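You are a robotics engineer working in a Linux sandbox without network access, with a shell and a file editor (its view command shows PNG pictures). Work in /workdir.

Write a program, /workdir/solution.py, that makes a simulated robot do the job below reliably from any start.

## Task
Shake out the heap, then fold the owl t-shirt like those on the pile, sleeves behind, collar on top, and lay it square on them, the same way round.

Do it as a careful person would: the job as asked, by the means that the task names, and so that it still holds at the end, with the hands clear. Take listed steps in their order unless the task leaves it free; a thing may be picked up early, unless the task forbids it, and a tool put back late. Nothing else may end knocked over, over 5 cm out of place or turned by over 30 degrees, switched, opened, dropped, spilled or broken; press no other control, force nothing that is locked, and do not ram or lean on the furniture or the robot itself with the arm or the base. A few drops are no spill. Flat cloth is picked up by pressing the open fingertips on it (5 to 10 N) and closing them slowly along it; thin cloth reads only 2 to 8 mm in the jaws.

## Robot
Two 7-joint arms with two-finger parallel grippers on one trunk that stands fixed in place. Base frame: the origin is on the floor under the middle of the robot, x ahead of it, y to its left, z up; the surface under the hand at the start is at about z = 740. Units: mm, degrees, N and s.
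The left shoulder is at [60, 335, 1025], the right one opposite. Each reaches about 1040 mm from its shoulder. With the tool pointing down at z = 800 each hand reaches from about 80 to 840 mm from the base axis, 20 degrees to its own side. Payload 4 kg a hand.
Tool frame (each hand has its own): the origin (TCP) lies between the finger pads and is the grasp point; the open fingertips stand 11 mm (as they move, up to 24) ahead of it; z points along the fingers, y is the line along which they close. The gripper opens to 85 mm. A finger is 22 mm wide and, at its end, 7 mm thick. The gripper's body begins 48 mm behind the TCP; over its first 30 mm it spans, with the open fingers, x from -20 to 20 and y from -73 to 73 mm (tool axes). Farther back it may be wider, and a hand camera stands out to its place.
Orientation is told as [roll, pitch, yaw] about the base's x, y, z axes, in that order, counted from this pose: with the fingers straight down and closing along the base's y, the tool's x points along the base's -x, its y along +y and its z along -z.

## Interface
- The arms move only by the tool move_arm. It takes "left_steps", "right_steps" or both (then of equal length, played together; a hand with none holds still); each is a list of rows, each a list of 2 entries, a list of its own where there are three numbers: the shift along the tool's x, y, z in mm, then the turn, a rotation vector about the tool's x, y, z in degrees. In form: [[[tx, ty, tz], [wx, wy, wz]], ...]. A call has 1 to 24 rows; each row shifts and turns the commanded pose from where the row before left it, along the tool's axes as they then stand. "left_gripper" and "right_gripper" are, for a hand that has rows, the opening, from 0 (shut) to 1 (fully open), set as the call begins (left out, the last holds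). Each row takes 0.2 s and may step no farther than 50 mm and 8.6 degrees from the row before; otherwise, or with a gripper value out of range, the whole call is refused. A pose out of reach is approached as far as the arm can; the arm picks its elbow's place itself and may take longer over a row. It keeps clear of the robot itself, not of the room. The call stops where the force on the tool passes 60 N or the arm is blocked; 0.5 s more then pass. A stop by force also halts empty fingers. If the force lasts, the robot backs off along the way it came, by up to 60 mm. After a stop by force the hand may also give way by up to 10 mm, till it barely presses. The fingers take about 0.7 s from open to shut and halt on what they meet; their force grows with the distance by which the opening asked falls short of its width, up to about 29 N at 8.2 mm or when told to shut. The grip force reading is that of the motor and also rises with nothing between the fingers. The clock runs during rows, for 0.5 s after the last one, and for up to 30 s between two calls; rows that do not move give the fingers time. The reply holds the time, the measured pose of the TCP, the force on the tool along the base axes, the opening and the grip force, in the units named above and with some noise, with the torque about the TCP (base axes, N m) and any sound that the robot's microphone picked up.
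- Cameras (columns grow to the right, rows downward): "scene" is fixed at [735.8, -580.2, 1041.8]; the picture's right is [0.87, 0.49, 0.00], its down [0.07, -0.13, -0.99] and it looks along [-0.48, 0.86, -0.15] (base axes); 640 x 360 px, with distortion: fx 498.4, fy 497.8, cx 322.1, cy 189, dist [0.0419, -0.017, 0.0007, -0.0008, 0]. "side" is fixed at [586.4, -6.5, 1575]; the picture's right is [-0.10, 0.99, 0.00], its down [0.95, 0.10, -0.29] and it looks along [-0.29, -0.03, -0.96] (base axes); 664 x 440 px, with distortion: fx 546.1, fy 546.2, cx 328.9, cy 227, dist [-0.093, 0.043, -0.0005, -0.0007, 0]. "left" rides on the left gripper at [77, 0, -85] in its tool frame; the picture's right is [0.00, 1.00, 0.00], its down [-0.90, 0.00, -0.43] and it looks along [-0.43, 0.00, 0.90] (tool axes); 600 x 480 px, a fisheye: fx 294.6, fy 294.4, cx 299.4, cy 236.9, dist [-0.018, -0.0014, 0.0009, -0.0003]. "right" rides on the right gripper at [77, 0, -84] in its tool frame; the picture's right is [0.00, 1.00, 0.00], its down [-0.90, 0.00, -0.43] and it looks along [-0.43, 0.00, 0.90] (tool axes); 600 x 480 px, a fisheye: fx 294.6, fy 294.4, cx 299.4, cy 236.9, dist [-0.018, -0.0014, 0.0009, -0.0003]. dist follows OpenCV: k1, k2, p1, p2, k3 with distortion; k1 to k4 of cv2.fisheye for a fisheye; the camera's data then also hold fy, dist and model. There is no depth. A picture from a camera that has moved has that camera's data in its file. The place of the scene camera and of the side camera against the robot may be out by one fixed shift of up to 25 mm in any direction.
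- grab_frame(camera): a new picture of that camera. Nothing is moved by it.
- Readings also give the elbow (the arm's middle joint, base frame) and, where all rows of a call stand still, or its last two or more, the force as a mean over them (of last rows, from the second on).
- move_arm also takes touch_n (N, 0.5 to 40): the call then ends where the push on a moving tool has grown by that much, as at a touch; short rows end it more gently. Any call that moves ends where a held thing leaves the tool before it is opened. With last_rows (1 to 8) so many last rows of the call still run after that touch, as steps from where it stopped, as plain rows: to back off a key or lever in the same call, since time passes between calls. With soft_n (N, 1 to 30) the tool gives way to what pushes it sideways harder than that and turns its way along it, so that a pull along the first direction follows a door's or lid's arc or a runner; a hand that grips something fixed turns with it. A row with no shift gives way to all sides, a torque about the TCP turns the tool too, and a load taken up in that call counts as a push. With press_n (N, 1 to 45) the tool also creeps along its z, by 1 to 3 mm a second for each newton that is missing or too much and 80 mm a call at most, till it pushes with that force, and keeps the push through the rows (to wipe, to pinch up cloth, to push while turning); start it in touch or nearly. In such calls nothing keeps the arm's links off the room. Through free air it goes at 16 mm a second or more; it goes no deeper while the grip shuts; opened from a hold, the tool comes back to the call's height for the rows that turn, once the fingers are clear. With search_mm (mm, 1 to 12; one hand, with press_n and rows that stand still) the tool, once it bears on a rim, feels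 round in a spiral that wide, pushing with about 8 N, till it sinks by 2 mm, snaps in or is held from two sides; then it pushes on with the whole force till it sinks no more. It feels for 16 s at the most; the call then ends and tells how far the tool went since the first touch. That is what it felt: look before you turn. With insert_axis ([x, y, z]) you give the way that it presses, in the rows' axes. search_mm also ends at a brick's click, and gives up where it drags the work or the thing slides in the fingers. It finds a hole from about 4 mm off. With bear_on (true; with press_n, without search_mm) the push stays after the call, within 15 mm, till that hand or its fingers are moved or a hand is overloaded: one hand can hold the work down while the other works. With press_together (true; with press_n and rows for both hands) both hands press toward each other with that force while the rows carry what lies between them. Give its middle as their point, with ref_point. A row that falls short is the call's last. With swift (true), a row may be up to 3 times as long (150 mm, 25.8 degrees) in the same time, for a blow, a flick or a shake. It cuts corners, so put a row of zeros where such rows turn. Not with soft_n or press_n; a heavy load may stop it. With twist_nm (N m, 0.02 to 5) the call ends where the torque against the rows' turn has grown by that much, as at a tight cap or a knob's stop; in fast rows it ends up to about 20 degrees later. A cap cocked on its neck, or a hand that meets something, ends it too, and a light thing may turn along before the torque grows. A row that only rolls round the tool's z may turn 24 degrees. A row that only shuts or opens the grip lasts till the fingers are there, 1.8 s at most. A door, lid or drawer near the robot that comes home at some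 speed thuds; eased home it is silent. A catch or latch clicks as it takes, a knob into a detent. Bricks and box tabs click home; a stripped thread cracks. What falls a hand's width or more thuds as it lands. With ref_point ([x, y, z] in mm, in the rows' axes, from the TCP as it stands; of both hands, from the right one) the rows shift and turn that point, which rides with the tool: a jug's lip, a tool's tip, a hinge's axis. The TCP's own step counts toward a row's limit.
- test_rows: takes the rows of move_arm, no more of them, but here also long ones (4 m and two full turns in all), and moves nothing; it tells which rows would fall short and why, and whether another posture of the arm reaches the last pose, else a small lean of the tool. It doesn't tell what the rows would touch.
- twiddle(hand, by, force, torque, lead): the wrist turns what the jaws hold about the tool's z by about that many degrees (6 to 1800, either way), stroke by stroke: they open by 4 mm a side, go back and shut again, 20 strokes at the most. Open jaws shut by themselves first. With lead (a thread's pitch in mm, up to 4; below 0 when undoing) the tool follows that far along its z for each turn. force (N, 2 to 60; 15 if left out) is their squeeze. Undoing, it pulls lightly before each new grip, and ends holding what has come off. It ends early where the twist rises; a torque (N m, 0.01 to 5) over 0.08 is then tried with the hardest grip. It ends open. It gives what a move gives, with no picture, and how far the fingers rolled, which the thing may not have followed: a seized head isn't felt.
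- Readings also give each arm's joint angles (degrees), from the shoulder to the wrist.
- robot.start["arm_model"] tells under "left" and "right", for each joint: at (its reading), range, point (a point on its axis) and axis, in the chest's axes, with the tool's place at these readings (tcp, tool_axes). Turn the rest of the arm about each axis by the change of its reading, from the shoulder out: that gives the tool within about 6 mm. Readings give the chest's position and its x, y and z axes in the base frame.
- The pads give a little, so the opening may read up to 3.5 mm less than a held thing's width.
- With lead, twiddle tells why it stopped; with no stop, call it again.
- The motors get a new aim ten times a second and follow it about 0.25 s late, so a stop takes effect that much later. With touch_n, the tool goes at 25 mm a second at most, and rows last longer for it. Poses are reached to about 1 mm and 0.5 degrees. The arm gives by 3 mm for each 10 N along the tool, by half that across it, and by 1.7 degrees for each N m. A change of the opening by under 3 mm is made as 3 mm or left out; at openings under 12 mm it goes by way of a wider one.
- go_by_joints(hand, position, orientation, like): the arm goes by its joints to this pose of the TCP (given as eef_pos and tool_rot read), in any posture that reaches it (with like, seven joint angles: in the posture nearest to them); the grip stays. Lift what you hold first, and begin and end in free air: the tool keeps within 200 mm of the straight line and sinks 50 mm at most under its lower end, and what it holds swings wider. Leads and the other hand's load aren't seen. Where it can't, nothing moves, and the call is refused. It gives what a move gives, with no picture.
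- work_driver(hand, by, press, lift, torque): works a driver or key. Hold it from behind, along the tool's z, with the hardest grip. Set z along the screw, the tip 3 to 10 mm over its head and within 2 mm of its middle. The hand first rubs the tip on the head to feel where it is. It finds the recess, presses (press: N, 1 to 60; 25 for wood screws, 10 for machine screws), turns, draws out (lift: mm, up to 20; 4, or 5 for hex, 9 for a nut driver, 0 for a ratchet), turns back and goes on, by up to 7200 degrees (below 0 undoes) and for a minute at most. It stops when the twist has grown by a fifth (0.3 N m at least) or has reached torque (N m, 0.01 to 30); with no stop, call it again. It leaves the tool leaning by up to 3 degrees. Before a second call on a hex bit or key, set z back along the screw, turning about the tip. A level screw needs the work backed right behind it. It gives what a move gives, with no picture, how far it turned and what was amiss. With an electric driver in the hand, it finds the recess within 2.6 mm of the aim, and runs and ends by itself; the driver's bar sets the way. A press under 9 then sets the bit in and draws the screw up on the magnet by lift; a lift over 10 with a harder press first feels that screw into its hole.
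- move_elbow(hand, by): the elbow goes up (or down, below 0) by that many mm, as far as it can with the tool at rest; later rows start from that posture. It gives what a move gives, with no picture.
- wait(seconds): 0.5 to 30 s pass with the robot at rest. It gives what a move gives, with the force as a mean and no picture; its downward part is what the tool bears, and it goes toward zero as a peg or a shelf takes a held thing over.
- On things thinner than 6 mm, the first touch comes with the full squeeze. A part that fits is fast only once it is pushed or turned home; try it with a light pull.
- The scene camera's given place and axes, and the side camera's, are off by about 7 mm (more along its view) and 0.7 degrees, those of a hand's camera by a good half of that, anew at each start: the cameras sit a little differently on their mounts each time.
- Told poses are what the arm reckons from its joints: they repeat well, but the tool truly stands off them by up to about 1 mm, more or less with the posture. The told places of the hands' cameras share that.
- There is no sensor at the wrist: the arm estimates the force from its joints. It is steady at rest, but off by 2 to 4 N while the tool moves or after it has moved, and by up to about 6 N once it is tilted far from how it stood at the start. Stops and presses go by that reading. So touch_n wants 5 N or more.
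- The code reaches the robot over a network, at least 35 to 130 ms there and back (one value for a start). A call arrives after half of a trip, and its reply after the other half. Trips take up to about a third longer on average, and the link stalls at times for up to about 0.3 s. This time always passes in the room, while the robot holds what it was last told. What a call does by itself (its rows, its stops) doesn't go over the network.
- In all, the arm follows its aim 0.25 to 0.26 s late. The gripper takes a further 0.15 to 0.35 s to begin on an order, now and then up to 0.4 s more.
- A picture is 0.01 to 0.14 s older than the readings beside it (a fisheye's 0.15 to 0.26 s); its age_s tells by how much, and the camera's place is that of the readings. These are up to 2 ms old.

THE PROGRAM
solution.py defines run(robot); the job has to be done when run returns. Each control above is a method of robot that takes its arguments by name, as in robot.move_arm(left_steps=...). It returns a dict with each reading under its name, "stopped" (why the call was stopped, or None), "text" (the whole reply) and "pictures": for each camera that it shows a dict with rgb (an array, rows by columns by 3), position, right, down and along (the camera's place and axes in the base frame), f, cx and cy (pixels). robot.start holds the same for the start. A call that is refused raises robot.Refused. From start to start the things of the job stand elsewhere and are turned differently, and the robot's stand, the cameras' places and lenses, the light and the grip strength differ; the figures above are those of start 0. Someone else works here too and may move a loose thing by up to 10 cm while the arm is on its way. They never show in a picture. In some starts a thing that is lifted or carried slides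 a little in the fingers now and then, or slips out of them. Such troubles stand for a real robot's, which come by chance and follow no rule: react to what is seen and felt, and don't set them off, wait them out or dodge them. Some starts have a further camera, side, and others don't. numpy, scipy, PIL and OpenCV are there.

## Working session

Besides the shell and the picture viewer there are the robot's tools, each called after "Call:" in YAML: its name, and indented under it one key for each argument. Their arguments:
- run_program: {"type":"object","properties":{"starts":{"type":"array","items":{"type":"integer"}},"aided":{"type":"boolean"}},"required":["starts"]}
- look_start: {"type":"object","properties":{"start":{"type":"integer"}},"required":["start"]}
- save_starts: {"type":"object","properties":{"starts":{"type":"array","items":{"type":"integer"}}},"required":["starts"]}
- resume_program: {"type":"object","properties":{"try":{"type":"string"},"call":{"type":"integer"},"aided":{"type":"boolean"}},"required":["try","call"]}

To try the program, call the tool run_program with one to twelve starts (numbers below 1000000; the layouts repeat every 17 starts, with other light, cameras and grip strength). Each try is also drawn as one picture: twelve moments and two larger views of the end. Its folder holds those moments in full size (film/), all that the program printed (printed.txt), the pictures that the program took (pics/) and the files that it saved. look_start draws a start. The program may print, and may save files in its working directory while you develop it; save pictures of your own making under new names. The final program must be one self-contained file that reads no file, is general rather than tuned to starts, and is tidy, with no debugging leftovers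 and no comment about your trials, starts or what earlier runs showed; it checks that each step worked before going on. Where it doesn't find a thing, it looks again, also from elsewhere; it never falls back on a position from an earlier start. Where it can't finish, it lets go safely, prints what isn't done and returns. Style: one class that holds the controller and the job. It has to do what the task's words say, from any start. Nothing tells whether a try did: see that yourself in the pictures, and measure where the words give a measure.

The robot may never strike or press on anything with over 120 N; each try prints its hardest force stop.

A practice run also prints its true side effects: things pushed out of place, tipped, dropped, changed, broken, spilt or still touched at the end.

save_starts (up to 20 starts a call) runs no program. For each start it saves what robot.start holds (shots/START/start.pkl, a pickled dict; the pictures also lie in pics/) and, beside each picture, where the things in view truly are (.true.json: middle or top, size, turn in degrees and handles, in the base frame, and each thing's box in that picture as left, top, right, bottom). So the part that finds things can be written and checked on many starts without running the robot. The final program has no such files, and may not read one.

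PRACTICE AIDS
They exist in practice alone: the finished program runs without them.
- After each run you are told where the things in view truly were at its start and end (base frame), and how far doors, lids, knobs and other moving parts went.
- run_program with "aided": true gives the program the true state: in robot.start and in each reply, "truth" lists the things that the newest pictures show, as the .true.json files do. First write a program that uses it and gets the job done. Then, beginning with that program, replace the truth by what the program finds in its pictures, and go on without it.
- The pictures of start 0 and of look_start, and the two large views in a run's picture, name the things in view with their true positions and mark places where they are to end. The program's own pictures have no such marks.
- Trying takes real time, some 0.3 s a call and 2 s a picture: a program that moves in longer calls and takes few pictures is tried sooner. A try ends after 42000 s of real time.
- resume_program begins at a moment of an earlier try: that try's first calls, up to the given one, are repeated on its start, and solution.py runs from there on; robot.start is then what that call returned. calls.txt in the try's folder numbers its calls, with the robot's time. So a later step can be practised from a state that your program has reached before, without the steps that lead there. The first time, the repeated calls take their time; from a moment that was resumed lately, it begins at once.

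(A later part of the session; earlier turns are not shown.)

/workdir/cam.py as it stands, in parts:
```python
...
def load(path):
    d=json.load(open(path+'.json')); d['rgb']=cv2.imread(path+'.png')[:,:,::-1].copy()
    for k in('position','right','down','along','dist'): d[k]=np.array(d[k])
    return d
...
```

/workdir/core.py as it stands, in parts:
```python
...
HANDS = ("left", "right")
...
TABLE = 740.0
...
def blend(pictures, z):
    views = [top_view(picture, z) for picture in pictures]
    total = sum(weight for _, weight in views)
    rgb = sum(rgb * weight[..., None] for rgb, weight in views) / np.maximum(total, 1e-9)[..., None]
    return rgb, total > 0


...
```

```bash
cd /workdir && ls -la && cat lib.py && cat stages.py && cat solution.py
```

```text
total 100
drwxr-xr-x  8 agent agent 4096 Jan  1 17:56 .
drwxr-xr-x 22 root  root  4096 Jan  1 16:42 ..
drwxr-xr-x  2 agent agent 4096 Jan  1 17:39 __pycache__
-rw-r--r--  1 agent agent 1114 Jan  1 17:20 cam.py
-rw-r--r--  1 agent agent 8893 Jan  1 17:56 core.py
-rw-r--r--  1 agent agent 5857 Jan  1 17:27 lib.py
-rw-r--r--  1 agent agent  946 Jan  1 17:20 m2.py
-rw-r--r--  1 agent agent  790 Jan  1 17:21 m3.py
-rw-r--r--  1 agent agent  507 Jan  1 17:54 m4.py
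-rw-r--r--  1 agent agent 1012 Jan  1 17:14 mont.py
-rw-r--r--  1 agent agent  828 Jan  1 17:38 orth.py
drwxr-xr-x  2 agent agent 4096 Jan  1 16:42 pics
drwxr-xr-x 31 agent agent 4096 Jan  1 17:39 runs
-rw-r--r--  1 agent agent 1135 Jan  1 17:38 sheet.py
drwxr-xr-x 19 agent agent 4096 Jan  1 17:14 shots
-rw-r--r--  1 agent agent 1664 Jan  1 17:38 solution.py
-rw-r--r--  1 agent agent 1634 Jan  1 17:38 stages.py
drwxr-xr-x  3 agent agent 4096 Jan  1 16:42 start0
-rw-r--r--  1 agent agent  901 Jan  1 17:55 t1.py
-rw-r--r--  1 agent agent 1000 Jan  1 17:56 t2.py
-rw-r--r--  1 agent agent  810 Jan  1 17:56 t3.py
drwxr-xr-x  2 agent agent 4096 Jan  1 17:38 view
import time, os, sys, json
import numpy as np
from scipy.spatial.transform import Rotation as Rot
R0=np.diag([-1.,1,-1])
H=('left','right')
SH={'left':np.array([60,335,1025.]),'right':np.array([60,-335,1025.])}
def rpy(r,p,y): return Rot.from_euler('xyz',[r,p,y],degrees=True).as_matrix()@R0
def V(*a): return np.array(a,float)
def ang(v): return np.degrees(np.arctan2(v[1],v[0]))
def uv(a): return V(np.cos(np.radians(a)),np.sin(np.radians(a)))
def wrap(a,c=0,per=360): return (a-c+per/2)%per-per/2+c
# pose: x,y,z,yaw,lean_x,lean_y
def P(xy,z,yaw,lean=(0,0)): return V(xy[0],xy[1],z,yaw,lean[0],lean[1])
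def rot(q): return Rot.from_rotvec([q[5],-q[4],0],degrees=True).as_matrix()@rpy(0,0,q[3])
def unrot(p,R,near):
    z=R[:,2]; a=np.degrees(np.arccos(np.clip(-z[2],-1,1))); l=z[:2]/(np.hypot(*z[:2])+1e-12)*a
    Y=Rot.from_rotvec([l[1],-l[0],0],degrees=True).as_matrix().T@R@R0
    return V(*p,wrap(ang(Y[:,0]),near),*l)
def strain(h,q):
    """mm by which the wrist is beyond comfortable reach, and wrist bend with the elbow up"""
    z=rot(q)[:,2]; w=q[:3]-310*z-SH[h]; d=np.linalg.norm(w)
    dd=np.clip(d,250,733); u=w/d; up=V(0,0,1)-u*u[2]; up/=np.linalg.norm(up)
    a=(421**2-314.5**2+dd*dd)/(2*dd); e=u*a+up*np.sqrt(max(421**2-a*a,0)); f=u*dd-e
    return d, np.degrees(np.arccos(np.clip(f@z/314.5,-1,1)))
def ok(h,q):
    d,b=strain(h,q); return 270<d<715 and b<108
def autolean(h,q,axis=None,maxl=75):
    q=q.copy()
    if ok(h,q): return q
    r=q[:2]-SH[h][:2]; r/=np.linalg.norm(r)
    if axis is not None: r=axis*np.sign(axis@r)
    base=q[4:].copy()
    for l in range(2,maxl,2):
        q[4:]=base+r*l
        if ok(h,q): break
    return q
class B:
    def __init__(s,robot):
        s.r=robot; s.last=robot.start; s.t0=time.time(); s.truth=robot.start.get('truth')
        if 'left_eef_pos' not in s.last: s.last=robot.wait(seconds=0.5)
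        s.cmd={h:s.pose(h) for h in H}
    def pose(s,h):
        p=np.array(s.last[h+'_eef_pos']); R=rpy(*s.last[h+'_tool_rot']); q7=s.last[h+'_joint angles'][6]
        return unrot(p,R,180+ang(p-310*R[:,2]-SH[h])+(q7 if h=='right' else -q7))
    def shirt(s): return [t for t in s.truth if t['name'].startswith('owl')][0]
    def rep(s,tag=''):
        L=s.last
        if L.get('truth'): s.truth=L['truth']
        o=f"[{tag}] t={L['t']} real={time.time()-s.t0:.0f}"
        for h in H: o+=f" | {h[0]} {np.round(s.pose(h)).astype(int).tolist()} F{L[h+'_wrist_force']} w{L[h+'_width']} g{L[h+'_finger_force']}"
        print(o)
        for l in L['text'].split('\n'):
            if any(k in l for k in('reach','stop','sound','left the','short','slip','clear')): print('     !',l[:250],L['left_joint angles'],L['right_joint angles'])
        sys.stdout.flush()
    def tr(s):
        try:
            t=s.shirt(); print('   truth',np.array(t['own_corners'],int).tolist(),'neck',t['neck'],'open',t['lies_open'],'top',t['top_z'],flush=True)
        except Exception as e: print('no truth')
    def pic(s,*cs):
        out=[]
        for c in cs:
            g=s.r.grab_frame(camera=c); out.append(g['pictures'][c])
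            if g.get('truth'): s.truth=g['truth']
        return out
    def play(s,paths,tag='',grip=None,**kw):
        n=len(next(iter(paths.values()))); i=0; fails=0
        while i<n:
            a=dict(kw)
            for h,path in paths.items():
                p=s.cmd[h]; rows=[]
                for q in path[i:i+24]:
                    R=rot(p); rows.append([(R.T@(q-p)[:3]).tolist(),Rot.from_matrix(R.T@rot(q)).as_rotvec(degrees=True).tolist()]); p=q
                a[h+'_steps']=rows; s.cmd[h]=p
                if grip is not None: a[h+'_gripper']=(grip[h] if isinstance(grip,dict) else grip)/85
            s.last=s.r.move_arm(**a); s.rep(tag); i+=24
            short='out of reach' in s.last['text']
            if s.last['stopped'] or short:
                for h in paths: s.cmd[h]=s.pose(h)
                return False
            if 'press_n' in kw:
                for h in paths: s.cmd[h]=s.pose(h)
        return True
    def go(s,tag='',step=48,turn=8.4,n=1,hold=0,lean=True,**kw):
        W={h:kw.pop(h) for h in H if h in kw}
        W={h:(w if isinstance(w,list) else [w]) for h,w in W.items()}
        paths={h:[] for h in W}; cur=dict(s.cmd)
        for k in range(len(next(iter(W.values())))):
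            m=n; seg={}
            for h in W:
                p=cur[h]; q=autolean(h,W[h][k]) if lean else W[h][k]; seg[h]=(p,q); cur[h]=q
                m=max(m,np.linalg.norm((q-p)[:3])/step,np.linalg.norm((q-p)[3:])/turn)
            m=int(np.ceil(m-1e-6))
            while True:
                new={h:[p+(q-p)*j/m for j in range(m+1)] for h,(p,q) in seg.items()}
                if max(np.degrees(Rot.from_matrix(rot(a).T@rot(b)).magnitude()) for w in new.values() for a,b in zip(w,w[1:]))<=turn+.1: break
                m+=1
            for h in W: paths[h]+=new[h][1:]
        for h in W: paths[h]+=[paths[h][-1]]*hold
        return s.play(paths,tag,**kw)
    def still(s,hands,n,tag='',**kw): return s.play({h:[s.cmd[h]]*n for h in hands},tag,**kw)
    def at(s,h,xy=None,z=None,yaw=None,lean=None):
        q=s.cmd[h].copy()
        if xy is not None: q[:2]=xy
        if z is not None: q[2]=z
        if yaw is not None: q[3]=yaw
        if lean is not None: q[4:]=lean
        return q
IDS={(435,147):0,(540,65):1,(466,281):2,(507,195):3,(475,506):4,(525,138):5,(489,572):6,(430,164):7,(440,133):8,(477,260):9,(458,292):10,(455,63):11,(482,251):12,(443,123):13,(449,436):14,(543,24):15,(541,278):16}
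def layout(robot):
    p=robot.start['left_eef_pos']; return IDS[min(IDS,key=lambda k:np.hypot(k[0]-p[0],k[1]-p[1]))]
EDGE={0:(290,370),1:(395,165),2:(240,520),3:(345,410),4:(395,660),5:(345,320),6:(245,915),7:(345,415),8:(190,365),9:(240,410),10:(195,475),11:(195,315),12:(295,465),13:(245,370),14:(190,570),15:(190,265),16:(245,470)}
from lib import *
PILE={0:-324,1:-610,2:-236,3:-255,4:-27,5:-474,6:108,7:-360,8:-343,9:-265,10:-241,11:-437,12:-305,13:-343,14:-120,15:-478,16:-298}
def seq(*w): return {h:[k[h] for k in w] for h in H}
def yawfor(h,xy,axis,pref=None):
    """yaw whose closing line lies along the azimuth axis"""
    return wrap(axis-90,180+ang(xy-SH[h][:2]) if pref is None else pref,180)
def shake(b,kind):
    p=dict(b.cmd)
    m={1:((-60,0),(-60,0),(0,0),(0,0),(-60,0),(-60,0),(0,0),(0,0)),2:((0,-90),(0,0),(0,-90),(0,0),(0,0)),3:((-100,0),(0,0),(-100,0),(0,0),(0,0))}[kind]
    b.play({h:[p[h]+V(dx,0,dz,0,0,0) for dx,dz in m] for h in H},'shake',swift=True)
def look(b,x0,y):
    b.go('up',left=[b.at('left',z=880),P((x0+260,y+170),1160,175,(12,0))],right=[b.at('right',z=880),P((x0+260,y-170),1160,185,(12,0))],grip=85)
    out=b.pic('left','right'); b.tr(); return out
def first(b,L,x0,y):
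    t=b.shirt(); c=np.array(t['own_corners'])[:,:2]; a=ang(c[3]-c[2])+46.8
    pl=c[2]+uv(a-25)*8+uv(a-115)*22; pr=c[3]+uv(a)*12+uv(a-90)*12
    yl=160+a; yr=180+a
    b.go('over',left=[P(pl+V(0,100),1000,yl),P(pl,880,yl)],right=[P(pr-V(0,100),1000,yr),P(pr,880,yr)],grip=35)
    b.go('down',left=[P(pl,780,yl),P(pl,768,yl)],right=[P(pr,780,yr),P(pr,768,yr)],n=2)
    b.still(H,1,'shut',grip=0)
    def two(x,half,z,yaw=90): return dict(left=P((x,y+half),z,yaw),right=P((x,y-half),z,yaw+20))
    xs=max(x0+120,400)
    b.go('lift',**seq(dict(left=P(pl,850,yl),right=P(pr,850,yr)),two(xs+50,130,1030,120),two(xs,205,1190)))
    shake(b,2)
    b.go('lay',**seq(two(xs-30,205,1100),two(xs+100,205,930),two(xs+290,205,790)))
    b.still(H,1,'open',grip=50)
import sys; sys.path.insert(0,'/workdir')
from stages import *
def run(robot):
    b=B(robot); L=layout(robot); x0,y1=EDGE[L]; y=np.clip(0,PILE[L]+390,y1-260)
    # closing axis (0 along length, 90 along hem), in from hem, in from side, opening, z, shake, drag
    ax,ih,isd,op,zg,sh,drag={0:(0,22,18,35,767,0,60),12:(0,8,18,45,766,1,60),16:(90,16,22,35,767,2,60),9:(90,16,8,45,766,3,60),2:(45,18,18,35,767,1,0),10:(0,22,18,35,769,2,120),7:(90,16,22,35,769,0,0),13:(0,15,15,30,766,3,120),8:(90,16,15,30,766,1,120),11:(45,8,8,45,766,2,60),5:(0,8,18,35,768,2,0),14:(90,16,8,35,768,2,60)}[L]
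    first(b,L,x0,y)
    look(b,x0,y)
    c=np.array(b.shirt()['own_corners'])[:,:2]; cr,cl=c[0],c[1]
    e=(cl-cr)/np.linalg.norm(cl-cr); a=ang(e)-90; u=uv(a)
    # truth corners lie about 8 mm inside
    pl=cl+u*(ih-5)-e*(isd-5); pr=cr+u*(ih-5)+e*(isd-5); half=np.linalg.norm(pl-pr)/2+4
    yl=yawfor('left',pl,a-ax); yr=yawfor('right',pr,a+ax)
    print('variant',ax,ih,isd,op,zg,sh,drag,'half',half,yl,yr)
    b.go('down',left=[P(pl,830,yl),P(pl,780,yl),P(pl,zg,yl)],right=[P(pr,830,yr),P(pr,780,yr),P(pr,zg,yr)],grip=op,n=2)
    b.pic('left','right')
    b.still(H,1,'shut',grip=0)
    b.pic('left','right')
    def two(x,z): return dict(left=P((x,y+half),z,yl-a),right=P((x,y-half),z,yr-a))
    xe=x0+60; xs=xe+400+drag
    b.go('lift',**seq(dict(left=P(pl,850,yl),right=P(pr,850,yr)),two(xs-150,1050),two(xs-30,1215)))
    b.pic('scene'); b.tr()
    if sh: shake(b,sh); b.pic('scene'); b.tr()
    b.go('lay',**seq(two(xs,1160),two(xe+220+drag/2,940),two(xe+40,800),two(xe,772)))
    b.tr()
    b.still(H,1,'open',grip=op+10)
    look(b,x0,y)
    print('\n'*3+' '*3000)
```

```bash
cd /workdir && cat core.py && cat cam.py && cat sheet.py && cat orth.py && cat t3.py
```

```text
"""Shake out the owl t-shirt, fold it like those on the pile and lay it on them."""
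import itertools

import cv2
import numpy as np
from scipy import ndimage
from scipy.optimize import least_squares
from scipy.spatial.transform import Rotation

HANDS = ("left", "right")
SHOULDER = {"left": np.array([60.0, 335.0, 1025.0]), "right": np.array([60.0, -335.0, 1025.0])}
UPPER_ARM, FOREARM, HAND = 421.0, 314.5, 310.0
TOOL_DOWN = np.diag([-1.0, 1.0, -1.0])
TABLE = 740.0

# The top view: a grid over the table, indexed [x, y].
CELL = 2.0
ORIGIN = np.array([100.0, -1000.0])
GRID = np.stack(np.meshgrid(np.arange(ORIGIN[0], 1250, CELL), np.arange(ORIGIN[1], 1100, CELL),
                            indexing="ij"), -1).astype(np.float32)


def vec(*values):
    return np.array(values, float)


def unit(degrees):
    return vec(np.cos(np.radians(degrees)), np.sin(np.radians(degrees)))


def bearing(v):
    return float(np.degrees(np.arctan2(v[1], v[0])))


def length(v):
    return float(np.linalg.norm(v))


def wrap(angle, middle=0.0, period=360.0):
    return (angle - middle + period / 2) % period - period / 2 + middle


def axes(degrees):
    """Rows: the direction itself and the one to its left."""
    return np.array([unit(degrees), unit(degrees + 90)])


def tool_axes(pose):
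    """A pose is [x, y, z, yaw, lean x, lean y]; the fingers point towards the lean."""
    lean = Rotation.from_rotvec([pose[5], -pose[4], 0], degrees=True)
    return (lean * Rotation.from_euler("z", pose[3], degrees=True)).as_matrix() @ TOOL_DOWN


def project(picture, points):
    """Column and row of points in a hand camera's fisheye picture."""
    d = points - picture["position"]
    x, y, z = d @ picture["right"], d @ picture["down"], d @ picture["along"]
    r = np.hypot(x, y) + 1e-9
    t = np.arctan2(r, z)
    k = picture["dist"]
    scale = t * np.polyval([k[3], k[2], k[1], k[0], 1.0], t * t) / r
    return x * scale * picture["f"] + picture["cx"], y * scale * picture["fy"] + picture["cy"]


def top_view(picture, z):
    """The picture laid on the level z, and how far each cell can be trusted (0: not seen)."""
    u, v = project(picture, np.dstack([GRID, np.full(GRID.shape[:2], z, np.float32)]))
    rgb = cv2.remap(picture["rgb"], u.astype(np.float32), v.astype(np.float32), cv2.INTER_LINEAR)
    rows, columns = picture["rgb"].shape[:2]
    across, down = np.abs(u - picture["cx"]), v - picture["cy"]
    clear_of_fingers = np.maximum(28 - down, np.minimum(68 - across, 140 - down))
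    margin = np.minimum.reduce([u, v, columns - 1 - u, rows - 1 - v, clear_of_fingers,
                                318 - np.hypot(across, down)])
    slant = np.linalg.norm(GRID - picture["position"][:2], axis=-1) / (picture["position"][2] - z)
    return rgb.astype(np.float32), np.clip(margin / 15, 0, 1) / (1 + slant ** 2) ** 1.5


def blend(pictures, z):
    views = [top_view(picture, z) for picture in pictures]
    total = sum(weight for _, weight in views)
    rgb = sum(rgb * weight[..., None] for rgb, weight in views) / np.maximum(total, 1e-9)[..., None]
    return rgb, total > 0


def teal(rgb):
    r, g, b = np.moveaxis(rgb, -1, 0)
    return (g - r > 0.08 * (g + r) + 2) & (b > 0.65 * g) & (b < 1.3 * g)


def pink(rgb, depth=1.18):
    r, g, b = np.moveaxis(rgb, -1, 0)
    return (r > depth * g + 4) & (b > 0.95 * g) & (r > b)


def patches(mask, least):
    """Connected parts of a mask with their holes filled, the largest first (least: mm2)."""
    outlines, _ = cv2.findContours(mask.astype(np.uint8), cv2.RETR_EXTERNAL, cv2.CHAIN_APPROX_NONE)
    outlines = [o for o in outlines if cv2.contourArea(o) * CELL ** 2 >= least]
    outlines.sort(key=cv2.contourArea, reverse=True)
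    return [cv2.drawContours(np.zeros(mask.shape, np.uint8), [o], 0, 1, -1) > 0 for o in outlines]


def grow(mask, mm):
    size = 2 * int(round(abs(mm) / CELL)) + 1
    disc = cv2.getStructuringElement(cv2.MORPH_ELLIPSE, (size, size))
    return (cv2.dilate if mm > 0 else cv2.erode)(mask.astype(np.uint8), disc) > 0


def cloth(rgb):
    return grow(grow(grow(teal(rgb) | pink(rgb), 2), -6), 4)


def outline(mask):
    """The mask's rim as points 3 mm apart, anticlockwise."""
    rim = max(cv2.findContours(mask.astype(np.uint8), cv2.RETR_EXTERNAL, cv2.CHAIN_APPROX_NONE)[0], key=len)
    rim = ndimage.gaussian_filter1d(rim[:, 0, ::-1] * CELL + ORIGIN, 1.0, axis=0, mode="wrap")
    if cv2.contourArea(rim.astype(np.float32), oriented=True) < 0:
        rim = rim[::-1]
    rim = np.vstack([rim, rim[:1]])
    way = np.concatenate([[0], np.cumsum(np.linalg.norm(np.diff(rim, axis=0), axis=1))])
    return np.stack([np.interp(np.arange(0, way[-1], 3.0), way, rim[:, i]) for i in (0, 1)], 1)


def owls(rgb):
    """Owl prints that lie open: their middles, and the bearings from belly to head."""
    found = []
    green, redness = teal(rgb), rgb[..., 0] / (rgb[..., 1] + 1)
    for patch in patches(grow(grow(pink(rgb), 16), -16), 4000):
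        ring = grow(patch, 24) & ~grow(patch, 10)
        if green[ring].mean() > 0.6 and patch.sum() * CELL ** 2 < 12000:
            belly = patch & (redness >= np.percentile(redness[patch], 70))
            middle = GRID[patch].mean(0)
            found.append((middle, bearing(middle - GRID[belly].mean(0))))
    return found


def remount(picture, error):
    """The picture with its camera shifted (mm) and turned (degrees) along its own axes."""
    frame = np.array([picture["right"], picture["down"], picture["along"]])
    right, down, along = Rotation.from_rotvec(error[3:], degrees=True).as_matrix().T @ frame
    return dict(picture, position=picture["position"] + error[:3] @ frame, right=right, down=down, along=along)


def mount_errors(shots):
    """How each hand's camera sits on its mount: rays to the same feature have to meet."""
    sift, found = cv2.SIFT_create(2500, contrastThreshold=0.008), []
    for _, picture in shots:
        rgb, weight = top_view(picture, TABLE + 20)
        gray = cv2.cvtColor(rgb.astype(np.uint8), cv2.COLOR_RGB2GRAY)
        keys, marks = sift.detectAndCompute(gray, grow(weight > 0.1, -8).astype(np.uint8))
        places = np.array([k.pt[::-1] for k in keys]).reshape(-1, 2) * CELL + ORIGIN
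        rays = np.insert(places, 2, TABLE + 20, axis=1) - picture["position"]
        found.append((places, marks, rays @ np.array([picture[k] for k in ("right", "down", "along")]).T))
    pairs = []
    for i, j in itertools.combinations(range(len(shots)), 2):
        if min(len(found[i][0]), len(found[j][0])) > 1:
            good = [(m.queryIdx, m.trainIdx) for m, n in cv2.BFMatcher().knnMatch(found[i][1], found[j][1], 2)
                    if m.distance < 0.75 * n.distance
                    and length(found[i][0][m.queryIdx] - found[j][0][m.trainIdx]) < 60]
            if good:
                a, b = np.array(good).T
                pairs.append((i, j, found[i][2][a], found[j][2][b]))

    def misses(errors):
        cameras = [remount(picture, errors.reshape(2, 6)[HANDS.index(hand)]) for hand, picture in shots]
        frames = [np.array([c["right"], c["down"], c["along"]]) for c in cameras]
        out = []
        for i, j, a, b in pairs:
            base = cameras[j]["position"] - cameras[i]["position"]
            a, b = a @ frames[i], b @ frames[j]
            normal = np.cross(base, a + b)
            out.append(np.sum((b - a) * normal, 1) / np.linalg.norm(normal, axis=1))
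        return np.concatenate(out + [[]])

    spread, errors = np.tile([2.5, 2.5, 2.5, 0.25, 0.25, 0.25], 2), np.zeros(12)
    for slack in (12, 6, 3, 1.5, 1.5):
        weight = 0.5 / (1 + (misses(errors) / slack) ** 2)
        errors = least_squares(lambda e: np.concatenate([misses(e) * weight, e / spread]), errors).x
    if DEBUG: print([(i,j,len(a)) for i,j,a,b in pairs], np.median(np.abs(misses(errors*0))).round(2), np.median(np.abs(misses(errors))).round(2))
    return dict(zip(HANDS, errors.reshape(2, 6)))
DEBUG=True

def folded_box(mask, heading):
    """Middle, heading, length and width of a folded shirt whose collar points about this way."""
    rim = outline(mask)
    for _ in range(3):
        local = (rim - rim.mean(0)) @ axes(heading).T
        low, high = local.min(0), local.max(0)
        middle, half = (low + high) / 2, (high - low) / 2
        along, across = (local - middle).T
        sides = [(np.abs(along) < 0.6 * half[0]) & (sign * across > 0) for sign in (1, -1)]
        end = (np.abs(across) < 0.65 * half[1]) & (along < 0)
        slopes = [np.polyfit(along[s], across[s], 1)[0] for s in sides] + [-np.polyfit(across[end], along[end], 1)[0]]
        heading += np.degrees(np.arctan(np.mean(slopes)))
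    left, right = (np.median(across[s]) for s in sides)
    back, front = np.median(along[end]), along.max()
    centre = rim.mean(0) + (middle + vec(front + back, left + right) / 2) @ axes(heading)
    return centre, heading, front - back, left - right
import numpy as np, cv2, json, pickle
def load(path):
    d=json.load(open(path+'.json')); d['rgb']=cv2.imread(path+'.png')[:,:,::-1].copy()
    for k in('position','right','down','along','dist'): d[k]=np.array(d[k])
    return d
def project(p,P):
    d=P-p['position']; x=d@p['right']; y=d@p['down']; z=d@p['along']; k=p['dist']
    if p['model']=='fisheye':
        r=np.hypot(x,y)+1e-9; t=np.arctan2(r,z); t2=t*t
        s=t*(1+t2*(k[0]+t2*(k[1]+t2*(k[2]+t2*k[3]))))/r; u=x*s; v=y*s; ok=t<1.12
    else:
        ok=z>1; z=np.maximum(z,1); x=x/z;y=y/z; r2=x*x+y*y; s=1+r2*(k[0]+r2*(k[1]+r2*k[4])); ok&=r2<1
        u=x*s+2*k[2]*x*y+k[3]*(r2+2*x*x); v=y*s+k[2]*(r2+2*y*y)+2*k[3]*x*y
    u=u*p['f']+p['cx']; v=v*p['fy']+p['cy']; h,w=p['rgb'].shape[:2]
    return u,v,ok&(u>=0)&(u<=w-1)&(v>=0)&(v<=h-1)
def ortho(p,z=740,x0=100,x1=1200,y0=-900,y1=1000,res=2):
    X,Y=np.meshgrid(np.arange(x1,x0,-res),np.arange(y1,y0,-res),indexing='ij')
    u,v,ok=project(p,np.stack([X,Y,np.full(X.shape,z)],-1).astype(float))
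    im=cv2.remap(p['rgb'],u.astype('f4'),v.astype('f4'),cv2.INTER_LINEAR); im[~ok]=0
    return im,ok
import sys,glob,cv2,numpy as np,re
# sheet.py RUN cam idx(list, python index among that camera's pictures) [scale] [cols]
run,cam=sys.argv[1:3]; idx=eval(sys.argv[3]); sc=float(sys.argv[4]) if len(sys.argv)>4 else .7; cols=int(sys.argv[5]) if len(sys.argv)>5 else 4
T=[]
for d in sorted(glob.glob(f'runs/{run}*'),key=lambda d:int(re.findall(r'start(\d+)',d)[0])):
    fs=sorted(glob.glob(f'{d}/pics/*_{cam}.png')) if not cam.startswith('@') else sorted(glob.glob(f'{d}/{cam[1:]}'))
    for i in (range(len(fs)) if idx is None else idx):
        try: f=fs[i]
        except IndexError: continue
        im=cv2.imread(f); im=cv2.resize(im,None,fx=sc,fy=sc,interpolation=cv2.INTER_AREA)
        cv2.putText(im,d.split('_')[1][5:]+' '+f.split('/')[-1][:-4],(3,14),0,.5,(0,0,0),3); cv2.putText(im,d.split('_')[1][5:]+' '+f.split('/')[-1][:-4],(3,14),0,.5,(0,255,255),1); T.append(im)
h=max(t.shape[0] for t in T); w=max(t.shape[1] for t in T)
T=[cv2.copyMakeBorder(t,0,h-t.shape[0],0,w-t.shape[1],0) for t in T]
while len(T)%cols: T.append(T[0]*0)
cv2.imwrite('view/a.png',np.vstack([np.hstack(T[i:i+cols]) for i in range(0,len(T),cols)]))
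import sys,glob,re
from cam import *
from lib import EDGE
run=sys.argv[1]; cams=sys.argv[2].split(','); idx=eval(sys.argv[3]); res=float(sys.argv[4]) if len(sys.argv)>4 else 2; cols=int(sys.argv[5]) if len(sys.argv)>5 else 6
T=[]
for d in sorted(glob.glob(f'runs/{run}*'),key=lambda d:int(re.findall(r'start(\d+)',d)[0])):
    n=int(re.findall(r'start(\d+)',d)[0]); x0,y1=EDGE[n%17]
    for i in idx:
      for c in cams:
        try: f=sorted(glob.glob(f'{d}/pics/*_{c}.png'))[i]
        except IndexError: continue
        im,_=ortho(load(f[:-4]),745,x0-20,x0+640,y1-600,y1+20,res); im=im[:,:,::-1].copy()
        cv2.putText(im,f'{n} '+f.split('/')[-1][:-4],(3,14),0,.5,(0,0,255),1); T.append(im)
while len(T)%cols: T.append(T[0]*0)
cv2.imwrite('view/b.png',np.vstack([np.hstack(T[i:i+cols]) for i in range(0,len(T),cols)]))
from core import *
from cam import load
import pickle,json,time,glob
for i in (0,12,16,9,2,10,7,13,8,11,5,14):
    th=json.load(open(f'shots/{i}/pics/000_right.true.json'))['things']
    tr=[t for t in th if t['name']=='folded t-shirt']; tr.sort(key=lambda t:-t['centre'][2]); t=tr[0]; A=axes(t['yaw']+90)
    shots=[(h,load(sorted(glob.glob(f'runs/005_start{i}/pics/*_{h}.png'))[k][:-4])) for k in (0,1) for h in HANDS]
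    t0=time.time(); e=mount_errors(shots); o=f'{i} {time.time()-t0:.1f}s '
    for h,p in shots:
        for q in (p,remount(p,e[h])):
            rgb,w=top_view(q,788); rgb[w==0]=0
            ow=owls(rgb); o+=(f"{np.round(A@(ow[0][0]-t['centre'][:2])).astype(int)}{ow[0][1]-t['yaw']-90:.0f}" if ow else '-')+' '
        o+='| '
    print(o, np.round(e['left'],1),np.round(e['right'],1))
```

```bash
cd /workdir && python orth.py 005 left,right "[-1]" 2.5 8 && ls runs | head -40 && cat shots/0/pics/000_right.true.json
```

```text
002_start0
003_start0
003_start12
003_start16
003_start9
004_start0
004_start10
004_start11
004_start12
004_start13
004_start16
004_start2
004_start3
004_start5
004_start7
004_start8
004_start9
005_start0
005_start10
005_start11
005_start12
005_start13
005_start14
005_start16
005_start2
005_start5
005_start7
005_start8
005_start9
{"time_s": 0.0, "things": [{"name": "owl t-shirt", "centre": [508.0, -49.0, 772.0], "corners": [[402.0, -27.0, 742.0], [599.0, -130.0, 743.0], [618.0, -77.0, 744.0], [436.0, 56.0, 748.0]], "top_z": 851.0, "own_corners": [[584.0, -27.0, 741.0], [515.0, -51.0, 741.0], [438.0, 37.0, 741.0], [578.0, -112.0, 741.0]], "lies_open": 0.21, "neck": [421.0, -45.0, 745.0], "box": [330, 145, 447, 270]}, {"name": "folded t-shirt", "centre": [520.0, -324.0, 777.0], "size": [189.0, 229.0, 21.0], "yaw": -79.0, "tilt": 0, "foot_top_z": [767.0, 788.0], "box": [150, 148, 283, 287]}, {"name": "folded t-shirt", "centre": [530.0, -312.0, 756.0], "size": [189.0, 229.0, 21.0], "yaw": -81.0, "tilt": 0, "foot_top_z": [744.0, 768.0], "box": [247, 151, 285, 274]}, {"name": "pressing mat", "centre": [524.0, -319.0, 743.0], "size": [220.0, 270.0, 6.0], "yaw": -80.0, "tilt": 0, "foot_top_z": [740.0, 746.0], "box": [144, 127, 301, 292]}]}
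```

View /workdir/view/b.png

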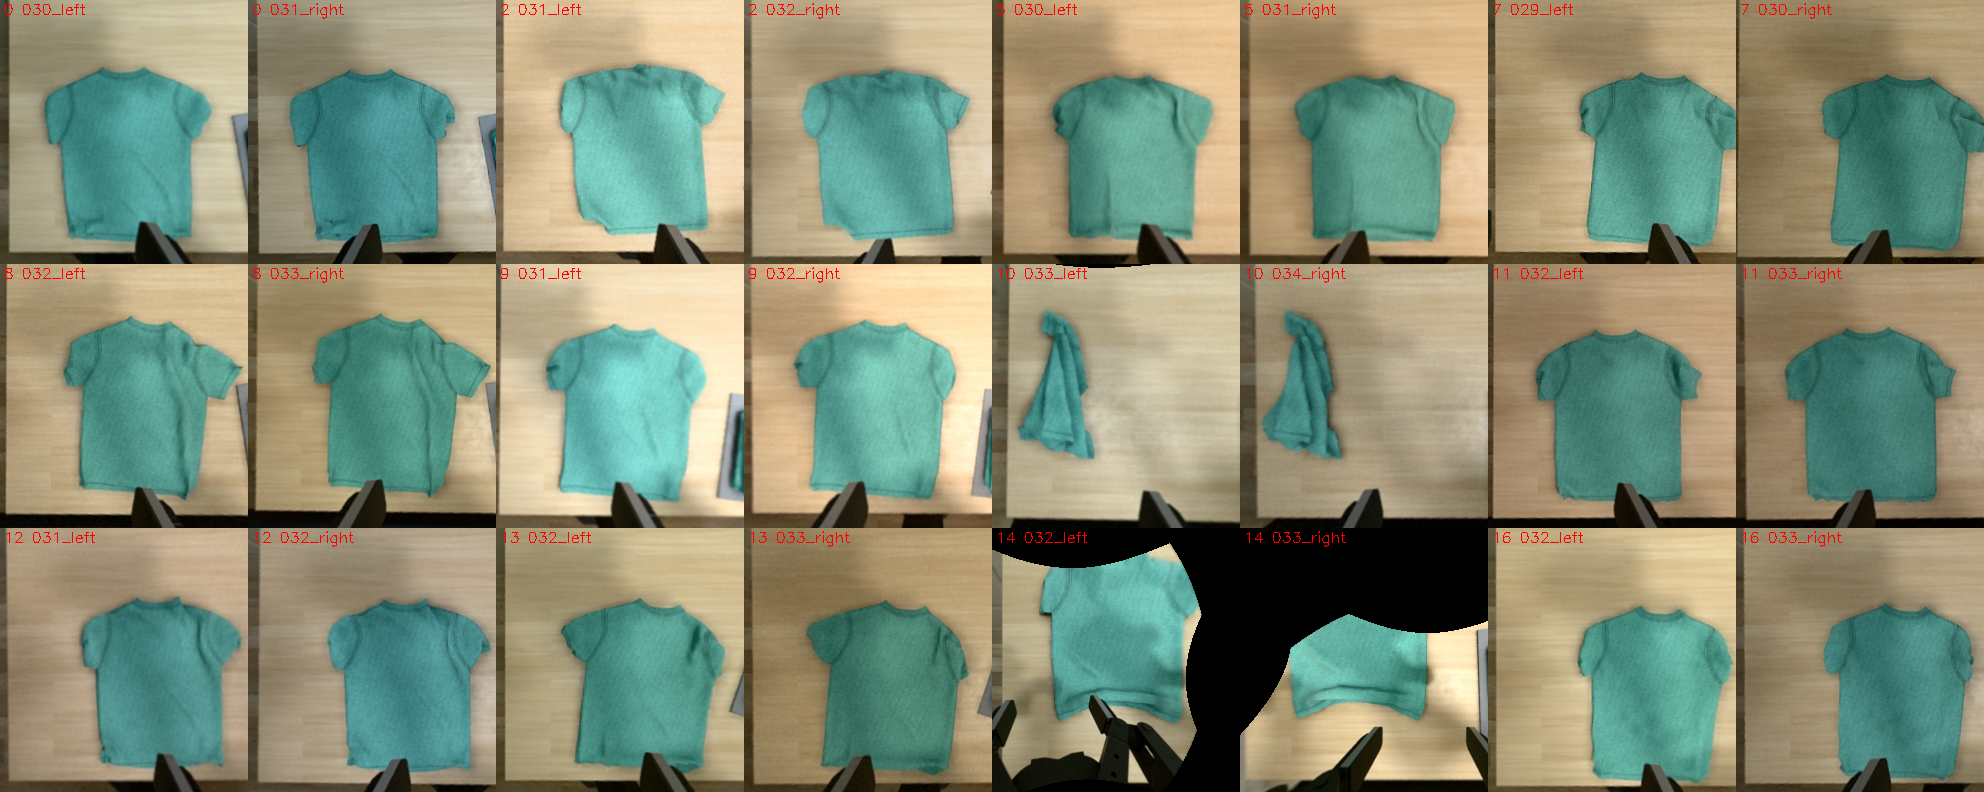

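View /workdir/start0/pics/000_side.png

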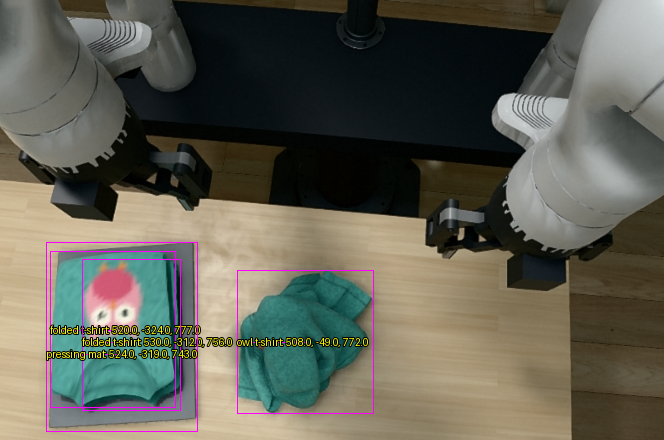

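```bash
cd /workdir && python orth.py 005 left "[1]" 2.2 6 && cat > t4.py <<'E'
from core import *
from cam import load
T=[]
for i in range(17):
    pics=[load(f'shots/{i}/pics/000_{h}') for h in HANDS]
    rgb,seen=blend(pics,TABLE)
    im=rgb.astype(np.uint8)[::-1,::-1,::-1].copy()
    im=cv2.resize(im,None,fx=.42,fy=.42,interpolation=cv2.INTER_AREA); cv2.putText(im,str(i),(3,14),0,.5,(0,0,255),1); T.append(im)
while len(T)%4: T.append(T[0]*0)
cv2.imwrite('view/a.png',np.vstack([np.hstack(T[i:i+4]) for i in range(0,len(T),4)]))
E
python t4.py
```

```text
(no output)
```

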